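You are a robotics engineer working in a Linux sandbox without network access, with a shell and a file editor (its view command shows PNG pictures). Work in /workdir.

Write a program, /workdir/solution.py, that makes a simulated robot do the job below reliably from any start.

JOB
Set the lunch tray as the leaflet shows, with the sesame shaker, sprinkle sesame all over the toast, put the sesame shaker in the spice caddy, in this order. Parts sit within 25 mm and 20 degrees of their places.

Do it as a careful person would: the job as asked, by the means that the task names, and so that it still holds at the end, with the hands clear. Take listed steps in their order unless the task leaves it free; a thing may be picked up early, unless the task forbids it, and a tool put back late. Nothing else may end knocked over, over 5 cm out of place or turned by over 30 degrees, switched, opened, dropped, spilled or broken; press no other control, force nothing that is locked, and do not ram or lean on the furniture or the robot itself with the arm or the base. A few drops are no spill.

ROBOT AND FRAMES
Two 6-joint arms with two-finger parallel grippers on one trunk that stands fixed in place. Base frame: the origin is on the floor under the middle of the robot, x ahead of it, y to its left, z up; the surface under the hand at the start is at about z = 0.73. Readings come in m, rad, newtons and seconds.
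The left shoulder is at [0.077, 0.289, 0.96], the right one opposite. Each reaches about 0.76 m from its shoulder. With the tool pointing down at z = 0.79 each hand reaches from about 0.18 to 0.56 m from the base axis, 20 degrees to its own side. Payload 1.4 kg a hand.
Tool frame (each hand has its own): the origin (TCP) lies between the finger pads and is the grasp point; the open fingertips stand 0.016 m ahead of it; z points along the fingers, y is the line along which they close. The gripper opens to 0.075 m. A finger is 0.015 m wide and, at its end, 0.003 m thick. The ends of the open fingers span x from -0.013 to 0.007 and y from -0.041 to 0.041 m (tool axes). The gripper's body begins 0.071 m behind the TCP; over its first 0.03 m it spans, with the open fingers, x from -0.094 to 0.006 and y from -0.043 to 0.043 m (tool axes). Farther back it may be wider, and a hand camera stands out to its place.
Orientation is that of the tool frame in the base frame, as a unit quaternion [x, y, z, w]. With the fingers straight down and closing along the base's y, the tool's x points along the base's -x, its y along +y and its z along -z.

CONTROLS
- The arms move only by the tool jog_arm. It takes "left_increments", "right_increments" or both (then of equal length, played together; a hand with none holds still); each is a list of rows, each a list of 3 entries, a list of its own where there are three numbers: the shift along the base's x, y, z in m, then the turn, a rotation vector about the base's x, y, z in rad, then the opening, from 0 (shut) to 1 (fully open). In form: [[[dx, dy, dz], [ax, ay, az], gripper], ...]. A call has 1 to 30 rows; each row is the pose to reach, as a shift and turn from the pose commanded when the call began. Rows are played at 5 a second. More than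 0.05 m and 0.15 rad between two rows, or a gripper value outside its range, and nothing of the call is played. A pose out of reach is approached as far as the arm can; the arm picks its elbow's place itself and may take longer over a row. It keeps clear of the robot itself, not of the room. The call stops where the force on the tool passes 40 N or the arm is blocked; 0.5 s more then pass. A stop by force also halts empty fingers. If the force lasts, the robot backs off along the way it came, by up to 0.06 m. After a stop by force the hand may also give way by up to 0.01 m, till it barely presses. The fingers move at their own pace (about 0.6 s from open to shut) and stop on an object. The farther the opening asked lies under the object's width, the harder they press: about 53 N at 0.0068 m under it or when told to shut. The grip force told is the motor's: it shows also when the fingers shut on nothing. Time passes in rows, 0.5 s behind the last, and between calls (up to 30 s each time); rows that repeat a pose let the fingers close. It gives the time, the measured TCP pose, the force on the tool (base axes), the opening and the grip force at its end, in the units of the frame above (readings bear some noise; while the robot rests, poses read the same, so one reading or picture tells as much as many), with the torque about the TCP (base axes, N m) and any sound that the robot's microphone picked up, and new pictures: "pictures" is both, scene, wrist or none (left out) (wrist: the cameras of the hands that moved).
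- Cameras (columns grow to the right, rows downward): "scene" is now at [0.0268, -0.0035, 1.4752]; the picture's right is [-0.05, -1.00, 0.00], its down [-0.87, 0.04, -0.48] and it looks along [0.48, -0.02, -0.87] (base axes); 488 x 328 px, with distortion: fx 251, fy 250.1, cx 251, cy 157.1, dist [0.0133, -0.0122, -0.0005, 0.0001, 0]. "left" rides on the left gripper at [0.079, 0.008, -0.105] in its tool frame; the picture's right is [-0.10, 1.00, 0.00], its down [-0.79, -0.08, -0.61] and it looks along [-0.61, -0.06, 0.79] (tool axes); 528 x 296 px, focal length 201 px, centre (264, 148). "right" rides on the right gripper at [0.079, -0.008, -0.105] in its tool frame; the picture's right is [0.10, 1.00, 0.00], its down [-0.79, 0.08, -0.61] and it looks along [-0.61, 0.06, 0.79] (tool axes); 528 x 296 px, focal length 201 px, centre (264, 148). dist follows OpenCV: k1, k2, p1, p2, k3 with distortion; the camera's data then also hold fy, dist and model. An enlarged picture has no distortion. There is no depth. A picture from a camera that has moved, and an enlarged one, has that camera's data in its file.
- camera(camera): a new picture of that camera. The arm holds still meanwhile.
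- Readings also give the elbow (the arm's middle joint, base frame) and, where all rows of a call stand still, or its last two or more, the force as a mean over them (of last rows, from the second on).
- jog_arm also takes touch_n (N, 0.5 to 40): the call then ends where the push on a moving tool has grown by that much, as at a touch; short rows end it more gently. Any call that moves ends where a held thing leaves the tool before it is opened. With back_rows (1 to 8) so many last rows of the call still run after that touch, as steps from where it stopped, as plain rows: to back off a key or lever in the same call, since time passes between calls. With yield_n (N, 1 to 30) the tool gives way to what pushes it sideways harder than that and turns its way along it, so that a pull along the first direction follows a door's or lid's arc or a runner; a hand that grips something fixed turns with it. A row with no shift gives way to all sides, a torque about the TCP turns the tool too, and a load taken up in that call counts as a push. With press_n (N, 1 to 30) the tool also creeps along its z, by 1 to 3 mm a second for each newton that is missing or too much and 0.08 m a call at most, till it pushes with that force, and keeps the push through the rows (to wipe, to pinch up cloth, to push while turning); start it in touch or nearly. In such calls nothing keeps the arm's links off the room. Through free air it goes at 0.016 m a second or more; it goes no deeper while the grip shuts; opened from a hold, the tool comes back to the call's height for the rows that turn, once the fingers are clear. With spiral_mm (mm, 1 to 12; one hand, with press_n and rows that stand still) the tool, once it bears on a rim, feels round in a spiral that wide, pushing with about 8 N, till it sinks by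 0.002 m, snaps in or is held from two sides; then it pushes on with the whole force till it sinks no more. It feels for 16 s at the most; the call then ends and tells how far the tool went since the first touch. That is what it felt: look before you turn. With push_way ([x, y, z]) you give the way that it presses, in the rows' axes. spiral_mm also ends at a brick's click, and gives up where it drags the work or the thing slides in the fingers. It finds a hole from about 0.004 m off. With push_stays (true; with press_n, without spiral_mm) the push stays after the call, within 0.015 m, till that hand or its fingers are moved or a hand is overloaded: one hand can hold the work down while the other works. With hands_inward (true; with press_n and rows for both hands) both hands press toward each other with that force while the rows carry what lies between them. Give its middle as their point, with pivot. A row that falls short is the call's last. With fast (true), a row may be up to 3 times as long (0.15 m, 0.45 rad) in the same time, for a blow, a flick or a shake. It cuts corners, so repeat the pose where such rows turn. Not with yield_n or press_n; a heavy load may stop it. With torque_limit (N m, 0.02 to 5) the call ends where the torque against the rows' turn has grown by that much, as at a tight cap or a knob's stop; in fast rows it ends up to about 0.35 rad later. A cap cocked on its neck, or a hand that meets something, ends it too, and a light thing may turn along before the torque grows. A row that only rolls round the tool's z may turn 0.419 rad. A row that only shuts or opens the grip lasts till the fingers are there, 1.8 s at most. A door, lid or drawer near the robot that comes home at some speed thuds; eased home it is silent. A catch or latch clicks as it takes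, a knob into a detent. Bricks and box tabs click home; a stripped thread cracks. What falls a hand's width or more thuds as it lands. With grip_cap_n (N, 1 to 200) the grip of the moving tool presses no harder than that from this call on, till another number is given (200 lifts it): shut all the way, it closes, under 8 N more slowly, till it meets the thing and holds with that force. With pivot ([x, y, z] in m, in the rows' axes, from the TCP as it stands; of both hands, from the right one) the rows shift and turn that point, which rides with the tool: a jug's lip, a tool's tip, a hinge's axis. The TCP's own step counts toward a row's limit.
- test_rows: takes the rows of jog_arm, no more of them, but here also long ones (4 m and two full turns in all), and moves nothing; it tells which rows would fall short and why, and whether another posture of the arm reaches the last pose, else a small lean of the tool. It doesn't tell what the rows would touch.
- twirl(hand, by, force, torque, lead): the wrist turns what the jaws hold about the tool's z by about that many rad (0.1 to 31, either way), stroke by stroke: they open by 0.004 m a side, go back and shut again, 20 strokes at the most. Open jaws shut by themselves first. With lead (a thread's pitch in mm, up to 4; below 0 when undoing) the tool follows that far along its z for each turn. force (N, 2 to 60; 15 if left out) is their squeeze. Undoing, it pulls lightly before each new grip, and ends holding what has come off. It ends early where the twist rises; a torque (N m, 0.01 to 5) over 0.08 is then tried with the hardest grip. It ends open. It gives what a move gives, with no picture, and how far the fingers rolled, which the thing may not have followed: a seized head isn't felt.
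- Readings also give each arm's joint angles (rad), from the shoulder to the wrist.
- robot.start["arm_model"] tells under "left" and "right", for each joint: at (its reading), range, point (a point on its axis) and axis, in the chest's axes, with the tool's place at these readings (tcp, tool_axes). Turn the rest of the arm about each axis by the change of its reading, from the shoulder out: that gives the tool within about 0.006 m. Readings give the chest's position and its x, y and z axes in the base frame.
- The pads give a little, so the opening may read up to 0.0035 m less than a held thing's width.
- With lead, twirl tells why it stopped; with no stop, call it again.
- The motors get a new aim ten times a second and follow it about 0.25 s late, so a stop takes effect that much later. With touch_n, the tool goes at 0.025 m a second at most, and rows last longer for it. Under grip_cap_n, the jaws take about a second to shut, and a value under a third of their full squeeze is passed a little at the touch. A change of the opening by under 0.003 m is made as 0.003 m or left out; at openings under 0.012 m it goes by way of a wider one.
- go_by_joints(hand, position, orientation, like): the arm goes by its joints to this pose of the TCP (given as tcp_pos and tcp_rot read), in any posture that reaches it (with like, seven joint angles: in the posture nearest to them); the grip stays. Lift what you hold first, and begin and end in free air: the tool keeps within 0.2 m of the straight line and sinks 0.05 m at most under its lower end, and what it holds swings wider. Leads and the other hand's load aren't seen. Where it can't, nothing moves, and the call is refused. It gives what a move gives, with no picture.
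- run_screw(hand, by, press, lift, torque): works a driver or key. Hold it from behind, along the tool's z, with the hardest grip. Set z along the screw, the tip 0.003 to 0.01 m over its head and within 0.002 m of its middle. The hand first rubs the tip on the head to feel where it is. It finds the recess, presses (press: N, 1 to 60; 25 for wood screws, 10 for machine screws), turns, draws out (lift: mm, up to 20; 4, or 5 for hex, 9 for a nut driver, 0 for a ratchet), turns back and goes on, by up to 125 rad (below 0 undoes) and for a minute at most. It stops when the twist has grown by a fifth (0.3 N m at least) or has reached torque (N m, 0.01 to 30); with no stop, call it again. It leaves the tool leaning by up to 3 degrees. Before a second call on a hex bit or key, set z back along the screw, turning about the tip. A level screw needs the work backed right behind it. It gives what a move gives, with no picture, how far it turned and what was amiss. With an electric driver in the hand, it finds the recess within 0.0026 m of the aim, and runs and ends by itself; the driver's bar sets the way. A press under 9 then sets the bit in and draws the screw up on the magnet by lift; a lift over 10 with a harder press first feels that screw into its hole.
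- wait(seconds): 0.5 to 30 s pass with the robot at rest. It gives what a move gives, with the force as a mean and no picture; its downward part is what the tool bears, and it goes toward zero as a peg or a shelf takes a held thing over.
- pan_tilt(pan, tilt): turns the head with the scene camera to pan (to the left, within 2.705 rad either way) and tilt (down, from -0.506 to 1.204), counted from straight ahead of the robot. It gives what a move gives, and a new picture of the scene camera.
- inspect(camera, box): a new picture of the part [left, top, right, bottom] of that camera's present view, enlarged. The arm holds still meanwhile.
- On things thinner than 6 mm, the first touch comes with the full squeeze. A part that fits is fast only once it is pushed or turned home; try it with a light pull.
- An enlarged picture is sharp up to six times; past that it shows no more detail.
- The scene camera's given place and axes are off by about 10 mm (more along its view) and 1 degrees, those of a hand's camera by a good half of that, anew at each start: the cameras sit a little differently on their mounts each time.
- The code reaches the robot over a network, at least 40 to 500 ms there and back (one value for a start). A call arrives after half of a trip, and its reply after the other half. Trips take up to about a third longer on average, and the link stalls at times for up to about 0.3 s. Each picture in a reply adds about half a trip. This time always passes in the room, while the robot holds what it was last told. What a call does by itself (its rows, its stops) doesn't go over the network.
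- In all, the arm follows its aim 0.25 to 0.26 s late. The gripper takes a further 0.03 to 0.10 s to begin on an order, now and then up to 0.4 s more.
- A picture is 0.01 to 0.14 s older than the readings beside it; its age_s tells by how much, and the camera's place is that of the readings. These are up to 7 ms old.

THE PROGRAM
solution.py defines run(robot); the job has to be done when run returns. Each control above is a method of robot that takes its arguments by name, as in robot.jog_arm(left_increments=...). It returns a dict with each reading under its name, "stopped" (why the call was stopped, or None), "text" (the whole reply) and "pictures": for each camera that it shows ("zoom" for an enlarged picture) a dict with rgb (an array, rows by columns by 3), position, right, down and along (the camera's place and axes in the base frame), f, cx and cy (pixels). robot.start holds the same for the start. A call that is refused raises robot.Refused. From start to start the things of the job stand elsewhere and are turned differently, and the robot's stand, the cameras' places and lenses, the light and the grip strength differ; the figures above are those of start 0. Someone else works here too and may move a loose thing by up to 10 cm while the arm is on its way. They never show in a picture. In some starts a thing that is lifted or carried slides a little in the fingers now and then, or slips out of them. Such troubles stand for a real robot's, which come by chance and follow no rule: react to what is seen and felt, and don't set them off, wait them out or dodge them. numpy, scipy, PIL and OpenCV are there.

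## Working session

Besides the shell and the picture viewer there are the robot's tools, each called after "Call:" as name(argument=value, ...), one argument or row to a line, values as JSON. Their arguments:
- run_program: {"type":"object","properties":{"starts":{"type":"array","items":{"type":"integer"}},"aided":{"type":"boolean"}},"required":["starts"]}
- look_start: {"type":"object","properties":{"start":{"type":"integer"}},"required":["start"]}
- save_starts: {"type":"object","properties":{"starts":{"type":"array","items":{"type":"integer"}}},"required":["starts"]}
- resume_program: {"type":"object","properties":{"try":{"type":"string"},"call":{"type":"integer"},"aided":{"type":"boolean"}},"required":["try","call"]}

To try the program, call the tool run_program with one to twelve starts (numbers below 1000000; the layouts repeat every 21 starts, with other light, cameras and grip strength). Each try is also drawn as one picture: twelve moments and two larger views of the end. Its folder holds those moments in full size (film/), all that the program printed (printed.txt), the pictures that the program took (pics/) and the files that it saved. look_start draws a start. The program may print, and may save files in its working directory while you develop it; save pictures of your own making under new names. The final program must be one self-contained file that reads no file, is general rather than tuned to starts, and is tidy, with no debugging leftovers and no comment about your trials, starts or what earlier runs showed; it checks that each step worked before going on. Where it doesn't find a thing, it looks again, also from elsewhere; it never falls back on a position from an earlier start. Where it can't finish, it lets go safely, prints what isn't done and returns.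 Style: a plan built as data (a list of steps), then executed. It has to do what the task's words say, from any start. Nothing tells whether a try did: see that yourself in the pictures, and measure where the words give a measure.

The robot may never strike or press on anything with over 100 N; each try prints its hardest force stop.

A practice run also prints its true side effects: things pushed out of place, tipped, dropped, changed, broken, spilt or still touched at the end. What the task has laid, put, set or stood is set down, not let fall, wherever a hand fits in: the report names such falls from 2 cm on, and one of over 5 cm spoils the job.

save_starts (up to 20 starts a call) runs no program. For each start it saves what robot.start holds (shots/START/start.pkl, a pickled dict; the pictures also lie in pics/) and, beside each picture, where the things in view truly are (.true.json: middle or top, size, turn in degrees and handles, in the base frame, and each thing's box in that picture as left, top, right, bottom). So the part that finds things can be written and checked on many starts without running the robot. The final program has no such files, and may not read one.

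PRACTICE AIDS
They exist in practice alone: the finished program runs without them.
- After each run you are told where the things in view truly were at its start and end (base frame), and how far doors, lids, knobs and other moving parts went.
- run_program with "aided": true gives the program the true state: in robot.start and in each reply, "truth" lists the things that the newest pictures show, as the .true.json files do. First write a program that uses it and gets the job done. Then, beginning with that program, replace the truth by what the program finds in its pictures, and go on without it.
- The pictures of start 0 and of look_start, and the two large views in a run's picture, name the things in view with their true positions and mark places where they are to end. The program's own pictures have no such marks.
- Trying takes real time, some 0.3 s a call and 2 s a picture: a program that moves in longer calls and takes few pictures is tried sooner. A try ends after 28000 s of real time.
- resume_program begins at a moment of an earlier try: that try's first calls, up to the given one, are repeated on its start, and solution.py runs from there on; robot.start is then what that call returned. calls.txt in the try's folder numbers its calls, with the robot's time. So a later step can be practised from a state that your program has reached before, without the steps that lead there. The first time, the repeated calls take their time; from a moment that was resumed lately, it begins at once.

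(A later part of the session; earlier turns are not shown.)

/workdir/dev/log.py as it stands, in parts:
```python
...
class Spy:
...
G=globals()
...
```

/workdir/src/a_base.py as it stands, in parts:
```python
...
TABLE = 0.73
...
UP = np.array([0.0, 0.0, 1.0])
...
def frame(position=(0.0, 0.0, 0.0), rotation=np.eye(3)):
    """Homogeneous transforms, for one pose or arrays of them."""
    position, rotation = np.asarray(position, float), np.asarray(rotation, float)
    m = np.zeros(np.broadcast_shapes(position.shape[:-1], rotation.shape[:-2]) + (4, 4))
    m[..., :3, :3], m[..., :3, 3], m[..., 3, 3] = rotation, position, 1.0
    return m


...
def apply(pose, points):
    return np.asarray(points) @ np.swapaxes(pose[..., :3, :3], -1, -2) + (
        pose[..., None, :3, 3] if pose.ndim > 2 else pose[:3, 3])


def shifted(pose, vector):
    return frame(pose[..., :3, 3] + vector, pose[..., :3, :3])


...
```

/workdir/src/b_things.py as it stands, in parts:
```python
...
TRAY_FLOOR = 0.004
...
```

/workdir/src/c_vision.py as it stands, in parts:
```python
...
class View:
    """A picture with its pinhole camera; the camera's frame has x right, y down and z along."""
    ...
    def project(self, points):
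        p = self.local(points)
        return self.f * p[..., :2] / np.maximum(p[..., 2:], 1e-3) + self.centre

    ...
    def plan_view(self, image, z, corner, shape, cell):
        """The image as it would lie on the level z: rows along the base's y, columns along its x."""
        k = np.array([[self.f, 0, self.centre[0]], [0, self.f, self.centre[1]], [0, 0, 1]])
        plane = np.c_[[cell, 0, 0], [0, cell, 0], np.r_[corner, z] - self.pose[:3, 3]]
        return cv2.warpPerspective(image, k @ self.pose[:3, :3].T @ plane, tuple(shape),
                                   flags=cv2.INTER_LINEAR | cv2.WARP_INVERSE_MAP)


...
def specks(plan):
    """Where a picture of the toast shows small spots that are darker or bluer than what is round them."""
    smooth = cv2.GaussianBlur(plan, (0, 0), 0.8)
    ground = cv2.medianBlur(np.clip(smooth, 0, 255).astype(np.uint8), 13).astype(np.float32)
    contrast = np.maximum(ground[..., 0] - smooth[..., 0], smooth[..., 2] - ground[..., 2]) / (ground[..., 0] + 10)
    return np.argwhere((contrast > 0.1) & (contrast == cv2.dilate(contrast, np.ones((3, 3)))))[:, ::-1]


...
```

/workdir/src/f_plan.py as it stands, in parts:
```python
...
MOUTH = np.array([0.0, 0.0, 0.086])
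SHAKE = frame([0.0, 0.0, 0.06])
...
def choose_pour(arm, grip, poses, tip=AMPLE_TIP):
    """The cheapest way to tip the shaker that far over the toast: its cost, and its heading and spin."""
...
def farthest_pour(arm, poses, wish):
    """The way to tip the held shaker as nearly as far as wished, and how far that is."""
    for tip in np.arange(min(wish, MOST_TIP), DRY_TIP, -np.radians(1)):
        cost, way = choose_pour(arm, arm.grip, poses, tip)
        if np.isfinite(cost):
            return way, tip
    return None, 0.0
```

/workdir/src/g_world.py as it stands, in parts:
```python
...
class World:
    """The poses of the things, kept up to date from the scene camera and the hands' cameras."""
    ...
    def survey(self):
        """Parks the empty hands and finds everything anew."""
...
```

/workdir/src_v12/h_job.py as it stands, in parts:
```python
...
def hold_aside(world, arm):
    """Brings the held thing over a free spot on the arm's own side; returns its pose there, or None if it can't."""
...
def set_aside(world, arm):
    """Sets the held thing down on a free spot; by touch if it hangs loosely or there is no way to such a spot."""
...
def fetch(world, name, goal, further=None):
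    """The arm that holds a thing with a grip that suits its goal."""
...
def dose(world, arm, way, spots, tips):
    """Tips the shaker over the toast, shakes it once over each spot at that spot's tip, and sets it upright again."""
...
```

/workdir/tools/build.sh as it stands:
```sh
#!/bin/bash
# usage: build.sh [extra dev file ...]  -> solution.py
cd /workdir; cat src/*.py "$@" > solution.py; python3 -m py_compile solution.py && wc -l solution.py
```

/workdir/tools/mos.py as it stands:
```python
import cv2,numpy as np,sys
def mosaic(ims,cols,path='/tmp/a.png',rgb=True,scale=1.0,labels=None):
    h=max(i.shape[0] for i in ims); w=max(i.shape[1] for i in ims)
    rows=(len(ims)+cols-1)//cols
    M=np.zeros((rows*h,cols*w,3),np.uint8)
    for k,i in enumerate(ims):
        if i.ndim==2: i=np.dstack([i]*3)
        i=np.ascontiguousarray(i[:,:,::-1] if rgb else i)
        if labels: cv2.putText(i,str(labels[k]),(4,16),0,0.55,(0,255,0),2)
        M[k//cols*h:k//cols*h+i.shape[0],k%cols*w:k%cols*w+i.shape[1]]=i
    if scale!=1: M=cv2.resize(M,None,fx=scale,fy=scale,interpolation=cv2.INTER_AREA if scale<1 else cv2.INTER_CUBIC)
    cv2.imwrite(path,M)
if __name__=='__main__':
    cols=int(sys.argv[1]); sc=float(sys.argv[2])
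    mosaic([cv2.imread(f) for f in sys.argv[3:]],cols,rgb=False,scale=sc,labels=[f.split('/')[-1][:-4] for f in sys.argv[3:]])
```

```bash
cd /workdir; ls runs/071_start*/t*.png; grep -h "dose spots" runs/071*/log.txt runs/062*/log.txt | cut -c1-170 | head -24; python3 tools/mos.py 2 1.2 $(ls runs/071_start2/t*.png | tail -1) $(ls runs/071_start7/t*.png | tail -1) $(ls runs/062_start159/t*.png | tail -1) $(ls runs/062_start152/t*.png | tail -1)
```

```text
runs/071_start2/t044.png
runs/071_start2/t067.png
runs/071_start7/t042.png
runs/071_start7/t065.png
[64]   dose spots [8 8 8 8 8 8] tips [119. 120. 121. 122. 123. 124.] way [280.  60.] mouth [ 93.  95.  97.  99. 101. 102.]
[62]   dose spots [8 8 8 8 8 8] tips [119. 120. 121. 122. 123. 124.] way [ 60. 320.] mouth [ 96.  98. 100. 103. 105. 107.]
[362]   dose spots [0 1 2 3 4 5] tips [117.  117.7 118.4 119.1 119.7 120.4] way [50. 40.] mouth [91. 65. 82. 93. 69. 95.]
[387]   dose spots [3 5 7 1 8 2] tips [121.1 121.8 122.5 123.1 123.8 124.5] way [40. 20.] mouth [109. 104. 103.  96. 105. 108.]
[431]   dose spots [0 1 2 3 4 5] tips [117.  117.7 118.4 119.1 119.7 120.4] way [70. 10.] mouth [73. 65. 82. 97. 70. 94.]
[455]   dose spots [5 7 2 6 3 1] tips [121.1 121.8 122.5 123.1 123.8 124.5] way [70. 10.] mouth [ 94.  83.  89. 104. 105.  86.]
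[381]   dose spots [0 1 2 3 4 5] tips [117.  117.7 118.4 119.1 119.7 120.4] way [50. 20.] mouth [ 94.  70.  94. 104.  73.  99.]
[407]   dose spots [3 5 7 1 2 8] tips [121.  121.7 122.4 123.1 123.8 124.5] way [50. 20.] mouth [108. 101.  99.  86. 103. 108.]
[433]   dose spots [3 5 7 2 1 8] tips [125.  125.7 126.4 127.1 127.5 127.5] way [50. 20.] mouth [117. 111. 106. 109.  97. 115.]
[459]   dose spots [2 3 5 1 7 8] tips [127.5 127.5 127.5 127.5 127.5 127.5] way [50. 20.] mouth [110. 123. 115.  97. 108. 115.]
[538]   dose spots [3 5 2 8 1 0] tips [119.8 120.5 121.2 121.9 122.5 123.2] way [ 70. 330.] mouth [83. 85. 87. 80. 66. 68.]
[432]   dose spots [0 1 2 3 4 5] tips [117.  117.7 118.4 119.1 119.7 120.4] way [ 90. 270.] mouth [ 69.  70.  94.  86.  74. 100.]
[462]   dose spots [5 7 2 1 6 3] tips [121.1 121.7 122.4 123.1 123.8 124.5] way [ 90. 270.] mouth [101. 101. 105.  97.  84. 101.]
[481]   dose spots [2 5 7] tips [125.1 125.8 126.5] way [110. 280.] mouth [111. 113. 106.]
[499]   dose spots [1 5] tips [128.5 129.2] way [100. 280.] mouth [112. 124.]
[522]   dose spots [0 1 2 3 4 5] tips [117.  117.7 118.4 119.1 119.7 120.4] way [70. 40.] mouth [63. 72. 83. 95. 68. 92.]
[547]   dose spots [7 1 2 3 5 6] tips [121.1 121.8 122.5 123.1 123.8 124.5] way [70. 40.] mouth [ 83.  78.  88. 101.  98. 104.]
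[565]   dose spots [3 5] tips [125.2 125.8] way [70. 40.] mouth [104. 102.]
[388]   dose spots [0 1 2 3 4 5] tips [117.  117.7 118.4 119.1 119.7 120.4] way [ 60. 350.] mouth [82. 88. 90. 65. 89. 95.]
[414]   dose spots [2 1 4 5 8 6] tips [121.1 121.8 122.5 123.2 123.8 124.5] way [ 60. 350.] mouth [94. 96. 93. 98. 97. 86.]
[435]   dose spots [0 1 2 3 4 5] tips [117.  117.7 118.4 119.1 119.7 120.4] way [110.  70.] mouth [87. 67. 85. 95. 75. 99.]
[461]   dose spots [0 2 6 3 5 4] tips [121.  121.7 122.4 123.1 123.8 124.5] way [80. 50.] mouth [ 98. 102.  96. 106. 108. 108.]
[386]   dose spots [0 1 2 3 4 5] tips [117.  117.7 118.4 119.1 119.7 120.4] way [110.  90.] mouth [80. 90. 72. 73. 96. 76.]
[412]   dose spots [1 3 6 0 4 7] tips [121.  121.7 122.4 123.1 123.8 124.5] way [80. 70.] mouth [ 99.  77.  94. 104. 106. 100.]
```

View /tmp/a.png

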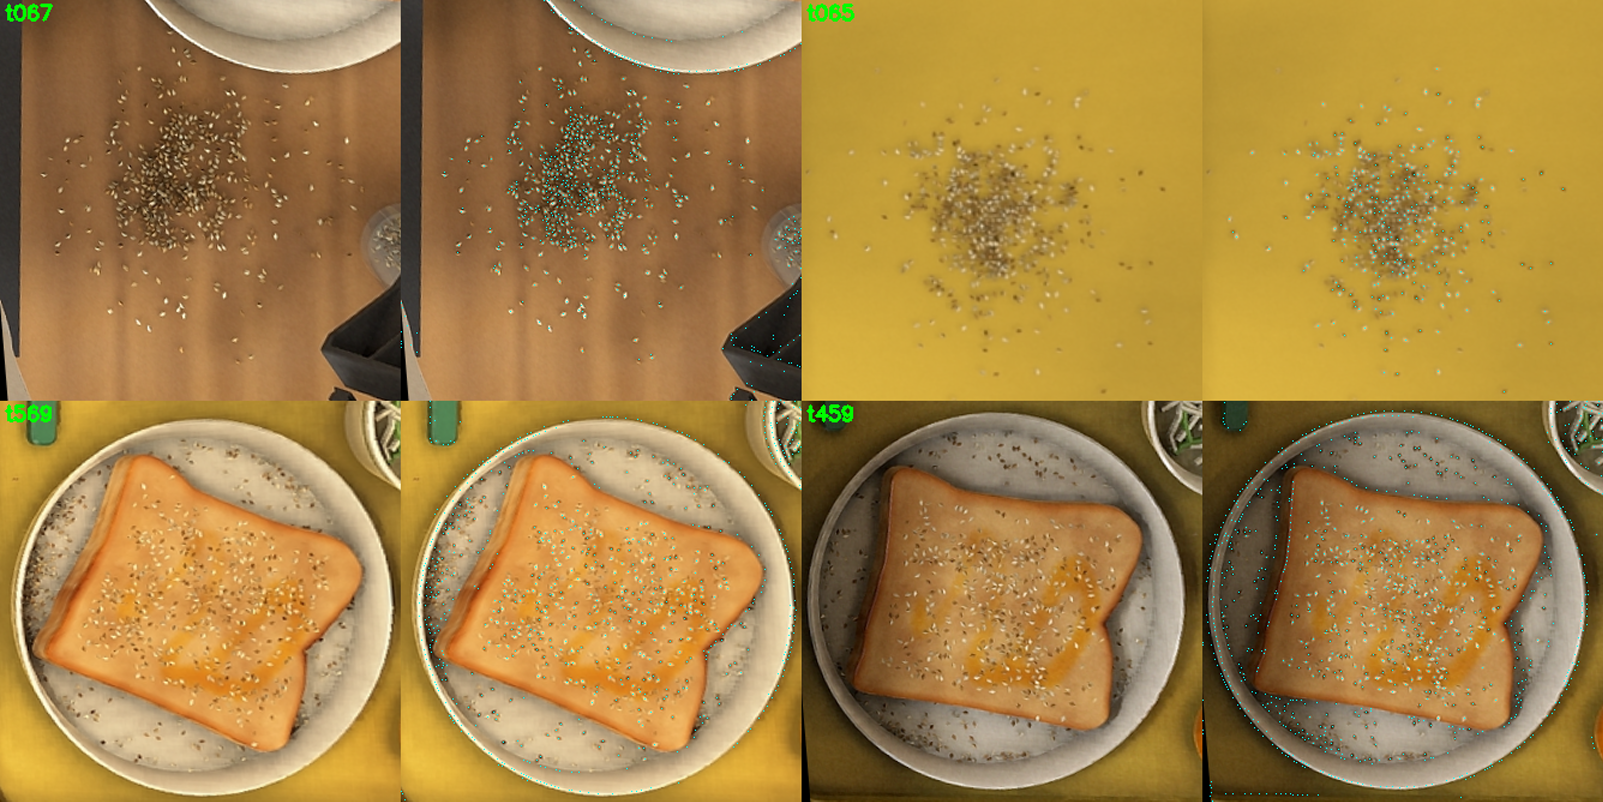

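```bash
cd /workdir; ls dev; grep -n "seeds\|dose spots\|TAKE shaker\|TROUBLE" runs/062_start156/log.txt | cut -c1-150 | tail -20; python3 - <<'EOF'
import cv2,glob,sys
sys.path.insert(0,'/workdir/tools')
from mos import mosaic
import numpy as np
fs=sorted(glob.glob('/workdir/runs/062_start156/t*.png')); ims=[cv2.resize(cv2.imread(f)[:,:334],None,fx=1.3,fy=1.3,interpolation=cv2.INTER_CUBIC) for f in fs]
print(fs)
while len(ims)%4: ims.append(ims[0]*0)
cv2.imwrite('/tmp/a.png',np.vstack([np.hstack(ims[i:i+4]) for i in range(0,len(ims),4)]))
EOF
```

```text
fric.py
kin0.py
leaflets.pkl
log.py
t_body.py
t_drop.py
t_drop2.py
t_fine.py
t_grip.py
t_hold.py
t_move.py
t_osc.py
t_peck.py
t_pour.py
t_resume.py
t_shape.py
t_sp.py
t_spill.py
t_straw.py
t_touch.py
130:[343] TAKE shaker left tilt 52 at [-1.9  1.1 52.4] cock [0.0, 0.0, 0.0] cost 6.0 cpu 43
136:[359] seeds [0 0 0 0 0 0 0 0 0] n 95 on 3 
141:[381]   dose spots [0 1 2 3 4 5] tips [117.  117.7 118.4 119.1 119.7 120.4] way [50. 20.] mouth [ 94.  70.  94. 104.  73.  99.]
143:[385] seeds [ 9  3  3  1  8  2 10  1  4] n 155 on 53 
148:[407]   dose spots [3 5 7 1 2 8] tips [121.  121.7 122.4 123.1 123.8 124.5] way [50. 20.] mouth [108. 101.  99.  86. 103. 108.]
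150:[411] seeds [11  5  4  2  9  2 16  3  8] n 200 on 83 
155:[433]   dose spots [3 5 7 2 1 8] tips [125.  125.7 126.4 127.1 127.5 127.5] way [50. 20.] mouth [117. 111. 106. 109.  97. 115.]
157:[437] seeds [11  4  2  2 12  2 20  6  8] n 219 on 95 
162:[459]   dose spots [2 3 5 1 7 8] tips [127.5 127.5 127.5 127.5 127.5 127.5] way [50. 20.] mouth [110. 123. 115.  97. 108. 115.]
164:[463] seeds [11  8  9  4 11  9 19 13 14] n 260 on 129 
174:[482] TAKE shaker left tilt 52 at [-0.7  0.7 54. ] cock [0.0, 0.0, 0.0] cost 4.6 cpu 50
175:[484] TROUBLE the shaker isn't where it was
185:[500] TAKE shaker left tilt 52 at [-0.9 -0.2 54. ] cock [0.0, 0.0, 0.0] cost 4.6 cpu 56
191:[514] seeds [13 11  7  3 19  3 18 14 10] n 274 on 133 
196:[538]   dose spots [3 5 2 8 1 0] tips [119.8 120.5 121.2 121.9 122.5 123.2] way [ 70. 330.] mouth [83. 85. 87. 80. 66. 68.]
198:[542] seeds [56 39 16 18 32 17 23 23 40] n 588 on 386 
['/workdir/runs/062_start156/t359.png', '/workdir/runs/062_start156/t385.png', '/workdir/runs/062_start156/t411.png', '/workdir/runs/062_start156/t437.png', '/workdir/runs/062_start156/t463.png', '/workdir/runs/062_start156/t514.png', '/workdir/runs/062_start156/t542.png']
```

View /tmp/a.png

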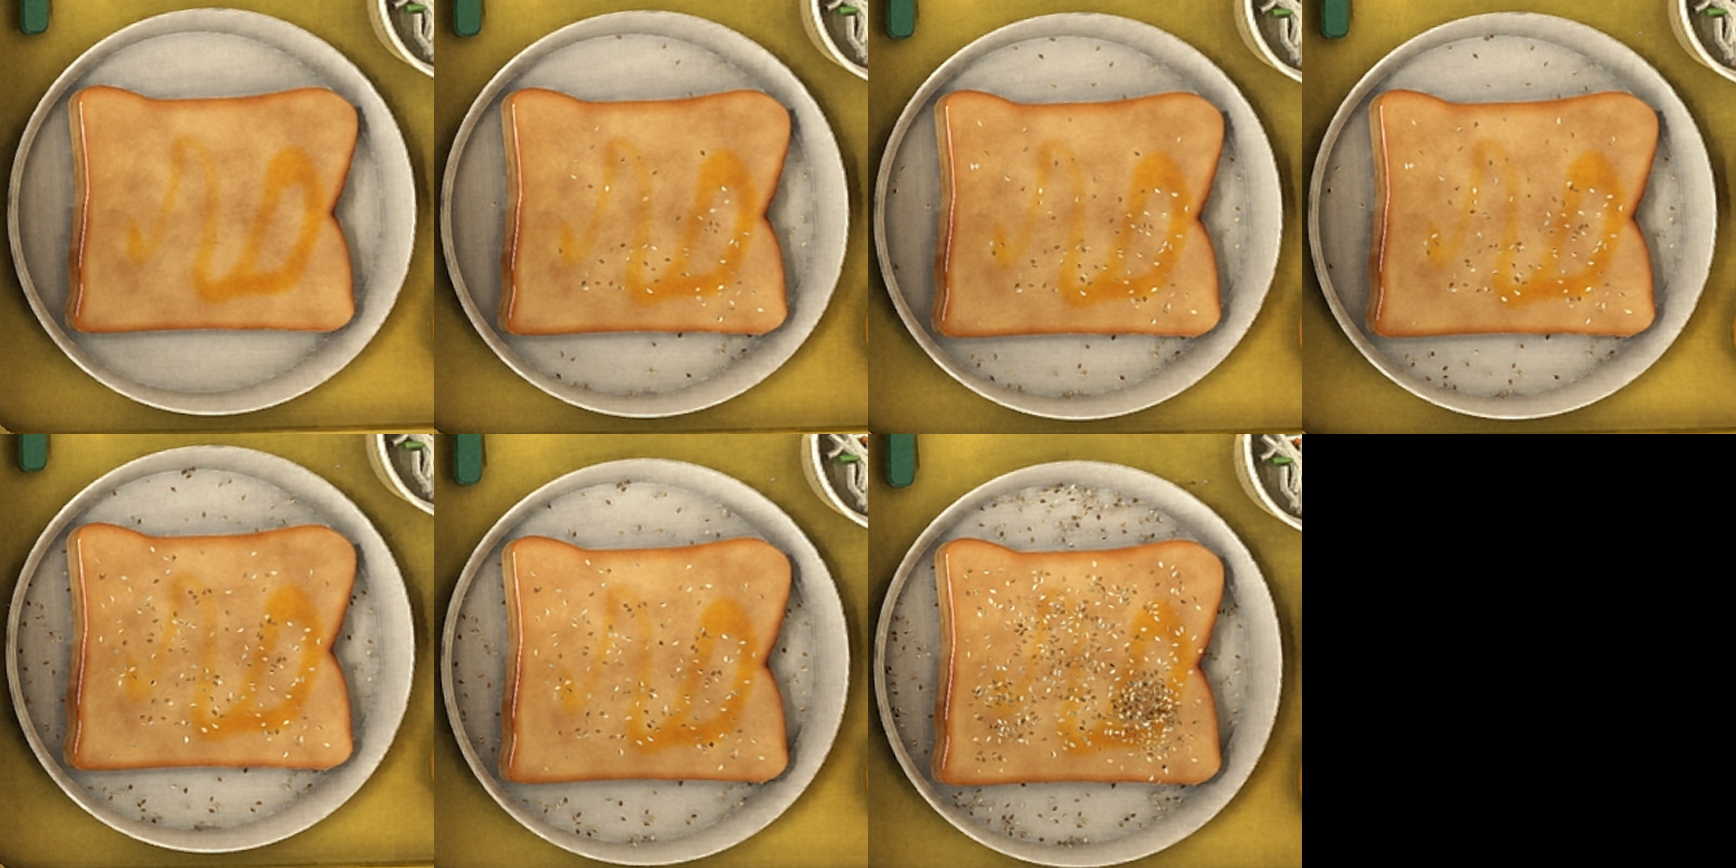

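```bash
cd /workdir; cat dev/t_pour.py | head -60; echo ------; cat dev/t_sp.py | head -50; for r in 035 036 037 038 039 056 057 058; do for d in runs/${r}_start*; do echo $d $(ls $d | grep -v "^v\|^s[0-9]\|^e[0-9]" | head -14 | tr '\n' ' '); done; done 2>/dev/null | cut -c1-200 | head -30
```

```text
POUR_ANGLES=np.radians(np.linspace(0,136,18))
def run(robot):
    w=World(Spy(robot)); robot=w.robot; w.taken={'straw','spoon'}
    def snap():
        toast=T0; middle=w.lens.project(toast[:3,3]+0.02*UP)
        box=np.r_[middle-[51,34],middle+[51,34]].astype(int).tolist()
        view=View(robot.inspect(camera='scene',box=box)['pictures']['zoom'],w.gains,w.eye)
        return view.plan_view(view.rgb,toast[2,3]+0.02,toast[:2,3]-0.1,(334,334),0.0006)
    try:
        w.survey(); T0=w.poses['toast'].copy()
        spots=apply(T0,TOAST_SPOTS)
        arm=fetch(w,'shaker',lambda: w.poses['caddy']@frame([0,0,CADDY_FLOOR]),lambda arm,grip: choose_pour(arm,grip,spots,w.poses)[0])
        cost,S=choose_pour(arm,arm.grip,spots,w.poses); log('cost',cost)
        travel(w,arm,shifted(S[0],-0.012*UP)); w.look(arm,'plate')
        tipping=arm.joints(S[:14]@arm.grip)[0]
        high0=arm.joints(shifted(S[0],0.05*UP)@arm.grip)[0]; away=high0+[-0.9,0,0,0,0,0]
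        arm.follow(joint_line(arm.q,high0,away)); out=[dict(plan=snap(),toast=T0)]; arm.follow(joint_line(arm.q,high0,tipping[0]))
        for k,(deg,secs) in enumerate(((120,2),(124,2),(127,2),(130,2),(127,8),(130,0.5),(130,6),(133,2),(136,2))):
            arm.follow(tipping,0.03); sh=S[len(POUR_ANGLES)+k]
            def at(d):
                R=turn(unit(np.cross(UP,sh[:3,2]))*np.radians(d-136))@sh[:3,:3]
                return frame(apply(sh,MOUTH)+0.0007*(136-d)*UP-R@MOUTH,R)
            q0,q1=(arm.joints(at(d)@arm.grip)[0] for d in (110,deg))
            arm.follow(joint_line(arm.q,q0),0.02); arm.follow(joint_line(arm.q,q1),0.02)
            robot.camera(camera=arm.hand); log('deg',deg,'model %.1f'%np.degrees(tilt_of(arm.tool@inverse(arm.grip))),truth_of('shaker'))
            robot.wait(seconds=secs)
            arm.follow(joint_line(arm.q,q0),0.03)
            arm.follow(tipping[::-1],0.03); arm.follow(joint_line(arm.q,high0,away))
            out.append(dict(plan=snap(),shakers=[at(deg)],amp=deg,n=secs))
            arm.follow(joint_line(arm.q,high0,tipping[0]))
        pickle.dump(out,open('pour.pkl','wb')); w.look(arm)
    except Exception: print(traceback.format_exc()[-500:])
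------

PLAN = [LEAFLET[0], *PLAN[-2:]]
MOST_DOSES=9; TRIES=5
_play0=Arm.play
def _play(arm,joints,rests=2,**o):
    r=_play0(arm,joints,rests,**o)
    if o.get('fast') and STATE['n']-STATE.get('told',0)>12:
        STATE['told']=STATE['n']; arm.robot.camera(camera=arm.hand)
        log('    shake model %.1f true %s'%(np.degrees(tilt_of(arm.tool@inverse(arm.grip))),STATE['truth'][NAMES['shaker']]['tilt']))
    return r
Arm.play=_play
runs/035_start0 calls.txt film film.png log.txt printed.txt solution.py
runs/036_start0 calls.txt film film.png log.txt pics pour.pkl printed.txt solution.py
runs/037_start0 calls.txt film film.png log.txt pics pour.pkl printed.txt solution.py
runs/038_start0 calls.txt film film.png log.txt pics pour.pkl printed.txt solution.py
runs/039_start0 calls.txt film film.png log.txt pics printed.txt solution.py t062.png t074.png t086.png t098.png t110.png t122.png t134.png
runs/056_start1 calls.txt film film.png log.txt pics printed.txt solution.py t103.png t145.png t186.png t211.png
runs/056_start13 calls.txt film film.png log.txt pics printed.txt solution.py t083.png t123.png t163.png t188.png t221.png t245.png t269.png
runs/056_start44 calls.txt f716.jpg f716.pkl f731.jpg f731.pkl film film.png log.txt pics printed.txt solution.py t082.png t122.png t162.png
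runs/056_start91 calls.txt film film.png log.txt pics printed.txt solution.py t082.png t122.png t163.png
runs/057_start13 calls.txt f225.jpg f225.pkl f240.jpg f240.pkl f255.jpg f255.pkl f270.jpg f270.pkl f285.jpg f285.pkl f300.jpg f300.pkl film
runs/057_start3 calls.txt f189.jpg f189.pkl f204.jpg f204.pkl f219.jpg f219.pkl f234.jpg f234.pkl f249.jpg f249.pkl f264.jpg f264.pkl f279.jpg
runs/057_start44 calls.txt film film.png k088.pkl k091.pkl k094.pkl k097.pkl k100.pkl k103.pkl k106.pkl k124.pkl k127.pkl k130.pkl k133.pkl
runs/057_start78 calls.txt f192.jpg f192.pkl f205.jpg f205.pkl f218.jpg f218.pkl f231.jpg f231.pkl f244.jpg f244.pkl f257.jpg f257.pkl f270.jpg
runs/058_start1 calls.txt film film.png log.txt pics printed.txt solution.py t078.png t096.png t113.png t129.png t145.png t165.png
runs/058_start13 calls.txt film film.png log.txt pics printed.txt solution.py t082.png t098.png t114.png t130.png t147.png t169.png
runs/058_start3 calls.txt film film.png log.txt pics printed.txt solution.py t083.png t100.png t117.png t133.png t150.png t170.png
runs/058_start44 calls.txt film film.png log.txt pics printed.txt solution.py t075.png t091.png t107.png t123.png t139.png t159.png
runs/058_start78 calls.txt film film.png log.txt pics printed.txt solution.py t083.png t099.png t119.png t136.png t152.png t172.png
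runs/058_start91 calls.txt film film.png log.txt pics printed.txt solution.py t083.png t099.png t115.png t131.png t147.png t167.png
```

```bash
cd /workdir; python3 - <<'EOF'
import cv2,pickle,numpy as np
rows=[]
for r in ('036','037','038'):
    P=pickle.load(open(f'/workdir/runs/{r}_start0/pour.pkl','rb')); ims=[]
    for p in P[1:]:
        im=np.clip(p['plan'],0,255).astype(np.uint8)[...,::-1].copy()
        sh=p.get('shakers'); 
        h=(sh[0][:3,3]+sh[0][:3,2]*0.086)[2]-0.75 if sh is not None else 0
        cv2.putText(im,'%s a%s n%s h%.0f'%(r,p.get('amp'),p.get('n'),h*1000),(4,14),0,0.5,(0,255,0),1); ims.append(im)
    print(r,len(ims)); idx=np.linspace(0,len(ims)-1,5).round().astype(int); rows.append(np.hstack([ims[i] for i in idx]))
cv2.imwrite('/tmp/a.png',np.vstack(rows))
EOF
```

```text
036 14
037 8
038 9
```

View /tmp/a.png

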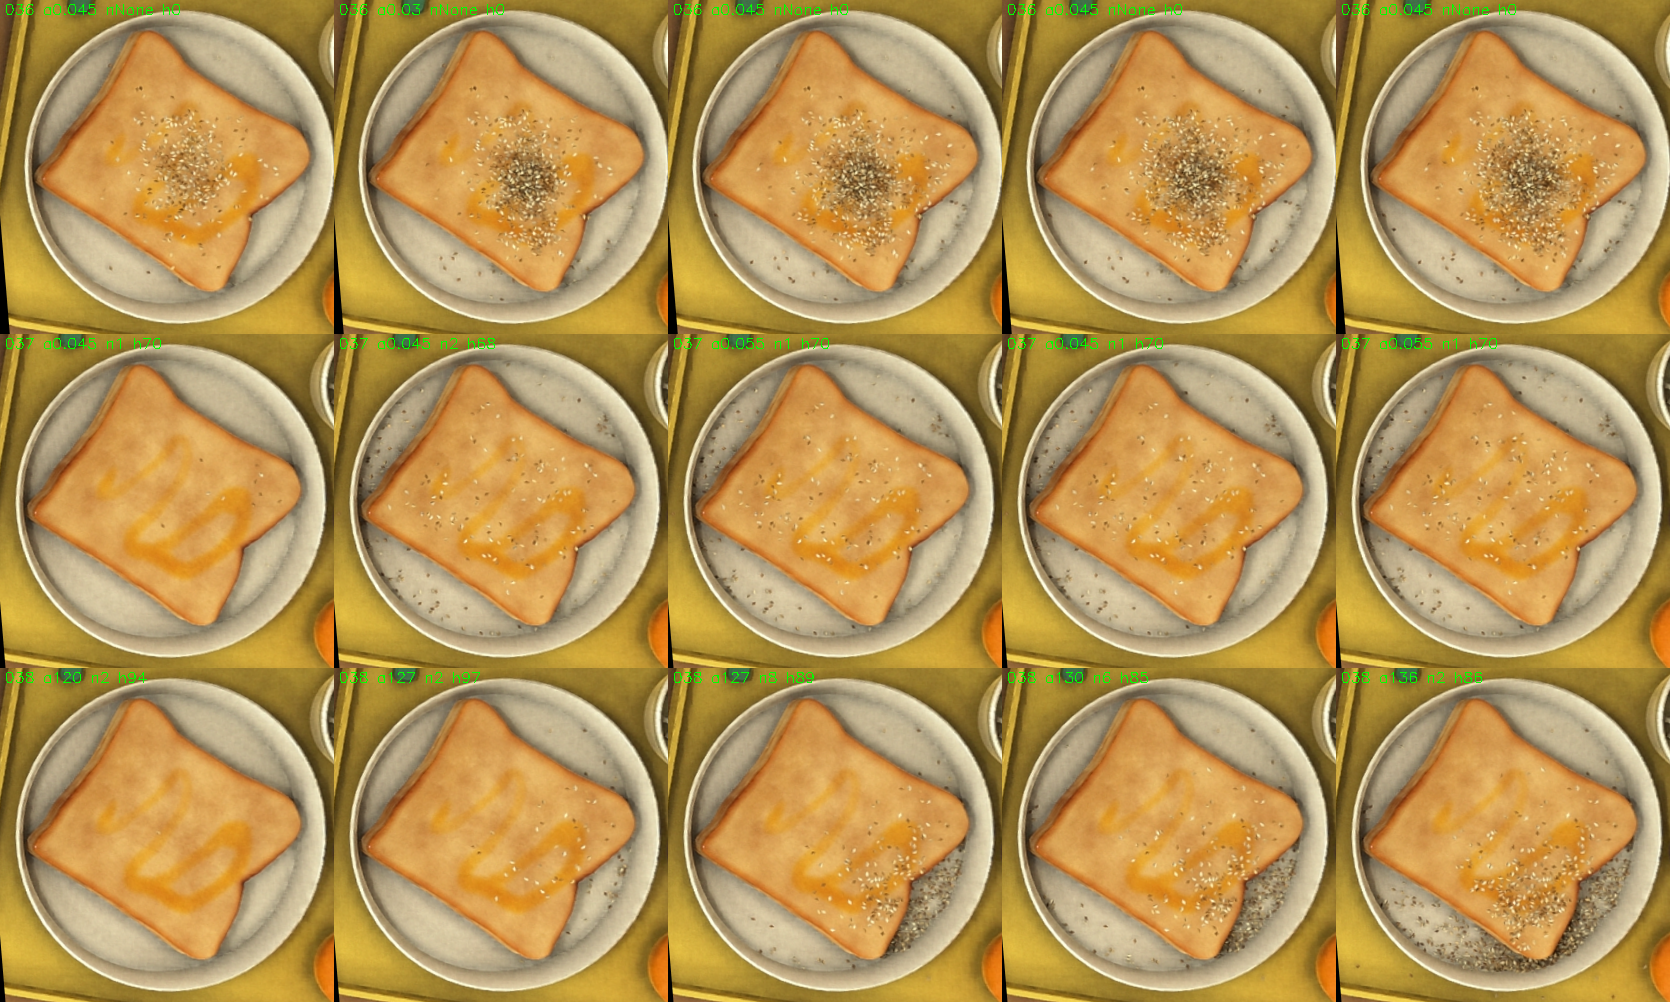

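```bash
cd /workdir; for d in runs/06[02]_start*; do echo "${d##*/} $(grep -E 'seeds|dose spots' $d/log.txt | sed -E 's/.*seeds .* on ([0-9]+).*/\1/; s/.*tips \[([0-9.]+) .*way \[ *([0-9]+)\. +([0-9]+).*/(\1 h\2)/; s/.*tips \[([0-9.]+)\].*/(\1)/' | tr '\n' ' ')"; done; cat tools/sp.py
```

```text
060_start147 8 (117. h70) 149 (121.1 h70) 322 
060_start148 19 (117. h60) 164 (121.1 h70) 289 
060_start149 3 (117. h50) 119 (121.1 h160) 192 (125.1 h160) 261 (128.2 h160) 265 251 247 
060_start150 6 (117. h80) 115 (121.1 h90) 229 (125.1 h90) 308 
060_start151 3 (117. h60) 131 (121.1 h60) 236 (125.1 h60) 253 
060_start152 28 34 34 
060_start153 2 (117. h70) 106 (121.1 h70) 283 
060_start154 3 (117. h60) 174 (121.1 h60) 423 
060_start155 1 (117. h60) 118 (121.1 h50) 244 
060_start156 5 (117. h50) 110 (121.1 h50) 135 (125.1 h50) 178 (127.5 h50) 206 
060_start157 3 (117. h80) 89 (121. h80) 238 
060_start158 7 (117. h90) 135 (121.1 h90) 342 (125.2) 384 
062_start149 2 (117. h50) 149 (121.1 h40) 311 
062_start152 5 (117. h70) 162 (121.1 h70) 385 
062_start156 3 (117. h50) 53 (121. h50) 83 (125. h50) 95 (127.5 h50) 129 133 (119.8 h70) 386 
062_start158 3 (117. h90) 98 (121.1 h90) 257 (125.1 h110) 295 (128.5 h100) 324 
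062_start159 6 (117. h70) 166 (121.1 h70) 295 (125.2 h70) 343 
062_start160 3 (117. h60) 175 (121.1 h60) 349 
062_start161 10 (117. h110) 76 (121. h80) 327 
062_start162 3 (117. h110) 56 (121. h80) 276 (125.4 h90) 320 
062_start163 4 (117. h220) 133 (121.1 h230) 273 (125.2) 287 (128.3 h230) 370 
062_start164 6 (117. h60) 178 (121.1 h60) 311 (125.2) 361 
062_start165 1 (117. h80) 136 (121.1 h80) 287 (125.1 h80) 337 
062_start166 3 (117. h60) 159 (121.1 h60) 364 
import sys,glob,re,cv2
sys.path.insert(0,'/workdir/tools')
from mos import mosaic
run=sys.argv[1]; ims=[];labs=[]
for d in sorted(glob.glob(f'/workdir/runs/{run}_start*')):
    s=d.split('start')[-1]; out=''; tr=''
    try: lines=open(d+'/log.txt').read().split('\n')
    except Exception: continue
    for l in lines:
        if 'shake model' in l: tr=tr or l.split()[-1]
        elif 'dose spots' in l: out+='\n   %s %s/%s w%s'%(re.search(r'spots (\[.*?\])',l)[1].replace(' ',''),re.search(r'tips \[(.*?)[ \]]',l)[1],tr,re.search(r'way \[ *(\d+)',l)[1]); tr=''
        elif '] seeds' in l and out: out+=' '+re.sub(' +',' ',l.split('seeds')[1].strip())
        elif 'TAKE shaker' in l and out: out+=' RETAKE'
        elif 'TROUBLE' in l and (out or 'shaker' in l): out+=' !'+l.split('TROUBLE')[1][:45]
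    if len(sys.argv)>2: print(s,out.count('\n'),'doses',re.findall(r'\[[ \d-]+\] n \d+ on \d+',out)[-1:], re.findall(r'RETAKE|!.{20}',out))
    else: print(s,out)
    f=sorted(glob.glob(d+'/t*.png'))
    if f: ims.append(cv2.imread(f[-1])[:,:334,::-1].copy()); labs.append(s)
mosaic(ims,4 if len(ims)<9 else 5 if len(ims)<11 else 6,'/tmp/a.png',labels=labs,scale=1.0 if len(ims)<11 else 0.9)
```

```bash
cd /workdir; cat > dev/t_kern.py <<'EOF'

def run(robot):
    global SHAKE
    w=World(Spy(robot)); w.survey(); robot=w.robot
    tray=w.poses['tray']; w.put=lambda n,p: w.poses.__setitem__(n,p)
    P=[apply(tray,[x,y,TRAY_FLOOR-0.02]) for x,y in ((-0.11,-0.06),(-0.11,0.06),(0.0,-0.06),(0.0,0.06))]
    def fake(p): w.poses['toast']=frame(p,tray[:3,:3])
    fake(P[0]); arm=fetch(w,'shaker',lambda:w.poses['shaker'],lambda arm,grip: choose_pour(arm,grip,w.poses)[0])
    def snap():
        hold_aside(w,arm); c=apply(tray,[-0.05,0,0]); middle=w.lens.project(c)
        box=np.r_[middle-[75,50],middle+[75,50]].astype(int).tolist()
        view=View(robot.inspect(camera='scene',box=box)['pictures']['zoom'],w.gains,w.eye)
        return view.plan_view(view.rgb,TABLE+TRAY_FLOOR,c[:2]-0.18,(600,600),0.0006),c[:2]-0.18
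    base,corner=snap(); out=[]; cl0=G['cleared']; last=base
    conds=[(0.06,0.0),(0.04,0.0),(0.025,0.0),(0.06,0.04)]; k0=int(abs(tray[1,3])*1000)%4
    tip=117.0
    for k,p in enumerate(P):
        stroke,extra=conds[(k+k0)%4]; SHAKE=frame([0,0,stroke]); fake(p)
        G['cleared']=lambda *a: shifted(cl0(*a),extra*UP)
        n0=len(specks(last)); t=tip+(0.06-stroke)*130
        for rep in range(4):
            tips=np.radians(t+np.array([0,0.5])); way,most=farthest_pour(arm,w.poses,tips[-1])
            dose(w,arm,way,np.array([8,8]),np.minimum(tips,most)); plan,_=snap(); n=len(specks(plan))-n0
            if n>45: break
            t+=2.0
        h=apply(STATE['cl'][1]@SHAKE,MOUTH)[2]-TABLE-TRAY_FLOOR+extra
        out.append(dict(before=last.astype(np.uint8),after=plan.astype(np.uint8),corner=corner,aim=p,stroke=stroke,h=h,way=way,tip=t)); last=plan
        print(stroke,'h %.0f'%(h*1000),'tip',t,'n',n,'reps',rep+1); tip+=n/80
    pickle.dump(out,open('kern.pkl','wb')); set_aside(w,arm)
EOF
tools/build.sh dev/log.py dev/t_kern.py
```

```text
2419 solution.py
```

Call:
run_program(
  starts=[2,7,1,13],
  aided=true,
)

```text
start 2: the program ran to its end; ended at 475 s after 180 calls; force stops 0; side effects: none; picture: runs/072_start2/film.png
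truly, at the start (base frame, m): lunch tray middle [0.376, -0.103, 0.738], turned -92.0 degrees; toast plate middle [0.321, 0.273, 0.74], turned -90.0 degrees; goulash bowl middle [0.268, -0.386, 0.758], turned -12.0 degrees; sprout salad dish middle [0.404, -0.391, 0.747], turned -92.0 degrees; small milk pack middle [0.406, -0.497, 0.766], turned -64.0 degrees; mandarin middle [0.375, -0.59, 0.75], turned -21.0 degrees; grape jelly cup middle [0.59, -0.416, 0.747], turned 43.0 degrees; school spoon middle [0.503, -0.443, 0.746], turned -100.0 degrees; drinking straw middle [0.579, -0.337, 0.797], turned -78.0 degrees; sesame shaker middle [0.527, 0.173, 0.773], turned 4.0 degrees; honey toast middle [0.321, 0.273, 0.743]; caddy top [0.538, 0.283, 0.735], turned -99.0 degrees; spoon rest middle [0.504, -0.435, 0.736], turned -100.0 degrees; straw holder middle [0.579, -0.337, 0.747], turned -78.0 degrees; spice caddy middle [0.538, 0.283, 0.741], turned -99.0 degrees
truly, at the end (base frame, m): lunch tray middle [0.376, -0.103, 0.738], turned -92.0 degrees; toast plate middle [0.321, 0.273, 0.74], turned -90.0 degrees; goulash bowl middle [0.268, -0.386, 0.758], turned -12.0 degrees; sprout salad dish middle [0.404, -0.391, 0.747], turned -92.0 degrees; small milk pack middle [0.406, -0.497, 0.766], turned -64.0 degrees; mandarin middle [0.375, -0.59, 0.75], turned -21.0 degrees; grape jelly cup middle [0.59, -0.416, 0.747], turned 43.0 degrees; school spoon middle [0.503, -0.443, 0.746], turned -100.0 degrees; drinking straw middle [0.579, -0.337, 0.797], turned -78.0 degrees; sesame shaker middle [0.283, 0.442, 0.773], turned -40.0 degrees; honey toast middle [0.321, 0.273, 0.743]; caddy top [0.538, 0.283, 0.735], turned -99.0 degrees; spice caddy middle [0.538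, 0.283, 0.741], turned -99.0 degrees
0.025 h 67 tip 123.55 n 100 reps 2
0.06 h 89 tip 118.25 n 126 reps 1
0.06 h 58 tip 119.825 n 108 reps 1
0.04 h 79 tip 131.77499999999998 n 20 reps 4

start 7: the program ran to its end; ended at 636 s after 231 calls; force stops 0; side effects: none; picture: runs/072_start7/film.png
truly, at the start (base frame, m): lunch tray middle [0.376, 0.003, 0.738], turned -88.0 degrees; toast plate middle [0.294, 0.336, 0.74], turned -88.0 degrees; goulash bowl middle [0.253, -0.275, 0.758], turned -15.0 degrees; sprout salad dish middle [0.67, -0.306, 0.747], turned -99.0 degrees; small milk pack middle [0.612, -0.432, 0.766], turned 90.0 degrees; mandarin middle [0.327, -0.424, 0.75], turned 113.0 degrees; grape jelly cup middle [0.241, -0.476, 0.747], turned 150.0 degrees; school spoon middle [0.446, -0.392, 0.746], turned -122.0 degrees; drinking straw middle [0.419, -0.258, 0.797], turned -61.0 degrees; sesame shaker middle [0.523, 0.277, 0.773], turned 83.0 degrees; honey toast middle [0.294, 0.335, 0.743]; caddy top [0.474, 0.404, 0.735], turned -106.0 degrees; straw holder middle [0.419, -0.258, 0.747], turned -61.0 degrees; spoon rest middle [0.45, -0.385, 0.736], turned -122.0 degrees; spice caddy middle [0.474, 0.404, 0.741], turned -106.0 degrees; school lunch leaflet middle [0.724, 0.024, 0.863], turned -94.0 degrees
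truly, at the end (base frame, m): lunch tray middle [0.374, 0.008, 0.738], turned -88.0 degrees; toast plate middle [0.292, 0.336, 0.74], turned -88.0 degrees; goulash bowl middle [0.253, -0.275, 0.758], turned -15.0 degrees; sprout salad dish middle [0.67, -0.306, 0.747], turned -99.0 degrees; small milk pack middle [0.612, -0.432, 0.766], turned 90.0 degrees; mandarin middle [0.327, -0.424, 0.75], turned 113.0 degrees; grape jelly cup middle [0.241, -0.476, 0.747], turned 150.0 degrees; school spoon middle [0.446, -0.392, 0.746], turned -122.0 degrees; drinking straw middle [0.419, -0.258, 0.797], turned -61.0 degrees; sesame shaker middle [0.394, 0.422, 0.773], turned 137.0 degrees; honey toast middle [0.293, 0.335, 0.743]; spice caddy middle [0.477, 0.408, 0.741], turned -106.0 degrees
0.04 h 78 tip 121.6 n 64 reps 2
0.025 h 71 tip 126.35 n 75 reps 3
0.06 h 102 tip 124.7375 n 64 reps 4
0.06 h 62 tip 121.5375 n 70 reps 2

start 1: the program ran to its end; ended at 694 s after 247 calls; force stops 0; side effects: none; picture: runs/072_start1/film.png
truly, at the start (base frame, m): lunch tray middle [0.356, 0.016, 0.738], turned 91.0 degrees; toast plate middle [0.295, 0.332, 0.74], turned -84.0 degrees; goulash bowl middle [0.277, -0.272, 0.758], turned 10.0 degrees; sprout salad dish middle [0.424, -0.232, 0.747], turned -94.0 degrees; small milk pack middle [0.283, -0.538, 0.766], turned -42.0 degrees; mandarin middle [0.266, -0.457, 0.75], turned 178.0 degrees; grape jelly cup middle [0.625, -0.389, 0.747], turned 27.0 degrees; school spoon middle [0.463, -0.371, 0.746], turned -95.0 degrees; drinking straw middle [0.603, -0.226, 0.797], turned -68.0 degrees; sesame shaker middle [0.517, 0.245, 0.773], turned -145.0 degrees; honey toast middle [0.296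, 0.332, 0.743]; caddy top [0.478, 0.384, 0.735], turned -67.0 degrees; spice caddy middle [0.478, 0.384, 0.741], turned -67.0 degrees; spoon rest middle [0.463, -0.364, 0.736], turned -95.0 degrees; school lunch leaflet middle [0.71, 0.065, 0.863], turned -81.0 degrees; straw holder middle [0.603, -0.226, 0.747], turned -68.0 degrees
truly, at the end (base frame, m): lunch tray middle [0.356, 0.016, 0.738], turned 91.0 degrees; toast plate middle [0.295, 0.332, 0.74], turned -84.0 degrees; goulash bowl middle [0.277, -0.272, 0.758], turned 10.0 degrees; sprout salad dish middle [0.424, -0.232, 0.747], turned -94.0 degrees; small milk pack middle [0.283, -0.538, 0.766], turned -42.0 degrees; mandarin middle [0.266, -0.457, 0.75], turned 178.0 degrees; grape jelly cup middle [0.625, -0.389, 0.747], turned 27.0 degrees; school spoon middle [0.463, -0.371, 0.746], turned -95.0 degrees; drinking straw middle [0.603, -0.226, 0.797], turned -68.0 degrees; sesame shaker middle [0.297, 0.469, 0.773], turned 156.0 degrees; honey toast middle [0.296, 0.332, 0.743]; caddy top [0.478, 0.384, 0.735], turned -67.0 degrees; spice caddy middle [0.478, 0.384, 0.741], turned -67.0 degrees
0.04 h 70 tip 127.6 n 36 reps 4
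0.025 h 61 tip 130.0 n 13 reps 4
0.06 h 93 tip 121.6125 n 85 reps 3
0.06 h 51 tip 120.675 n 52 reps 2

start 13: the program ran to its end; ended at 535 s after 191 calls; force stops 0; side effects: none; picture: runs/072_start13/film.png
truly, at the start (base frame, m): lunch tray middle [0.414, -0.006, 0.738], turned -83.0 degrees; toast plate middle [0.292, 0.313, 0.74], turned -90.0 degrees; goulash bowl middle [0.281, -0.298, 0.758], turned -85.0 degrees; sprout salad dish middle [0.415, -0.265, 0.747], turned -90.0 degrees; small milk pack middle [0.311, -0.498, 0.766], turned 139.0 degrees; mandarin middle [0.213, -0.501, 0.75], turned -58.0 degrees; grape jelly cup middle [0.675, -0.297, 0.747], turned 125.0 degrees; school spoon middle [0.439, -0.431, 0.746], turned -83.0 degrees; drinking straw middle [0.534, -0.264, 0.797], turned -61.0 degrees; sesame shaker middle [0.573, 0.237, 0.773], turned -110.0 degrees; honey toast middle [0.292, 0.313, 0.743]; caddy top [0.528, 0.344, 0.735], turned -94.0 degrees; straw holder middle [0.534, -0.264, 0.747], turned -61.0 degrees; spoon rest middle [0.438, -0.423, 0.736], turned -83.0 degrees
truly, at the end (base frame, m): lunch tray middle [0.414, -0.006, 0.738], turned -83.0 degrees; toast plate middle [0.292, 0.313, 0.74], turned -90.0 degrees; goulash bowl middle [0.281, -0.298, 0.758], turned -85.0 degrees; sprout salad dish middle [0.415, -0.265, 0.747], turned -90.0 degrees; small milk pack middle [0.311, -0.498, 0.766], turned 139.0 degrees; mandarin middle [0.213, -0.501, 0.75], turned -58.0 degrees; grape jelly cup middle [0.675, -0.297, 0.747], turned 125.0 degrees; school spoon middle [0.439, -0.431, 0.746], turned -83.0 degrees; drinking straw middle [0.534, -0.264, 0.797], turned -61.0 degrees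; sesame shaker middle [0.3, 0.456, 0.773], turned -136.0 degrees; honey toast middle [0.292, 0.313, 0.743]; caddy top [0.528, 0.344, 0.735], turned -94.0 degrees; spice caddy middle [0.528, 0.344, 0.741], turned -94.0 degrees
0.025 h 63 tip 123.55 n 63 reps 2
0.06 h 90 tip 117.7875 n 90 reps 1
0.06 h 50 tip 120.9125 n 109 reps 2
0.04 h 59 tip 130.875 n 31 reps 4
```

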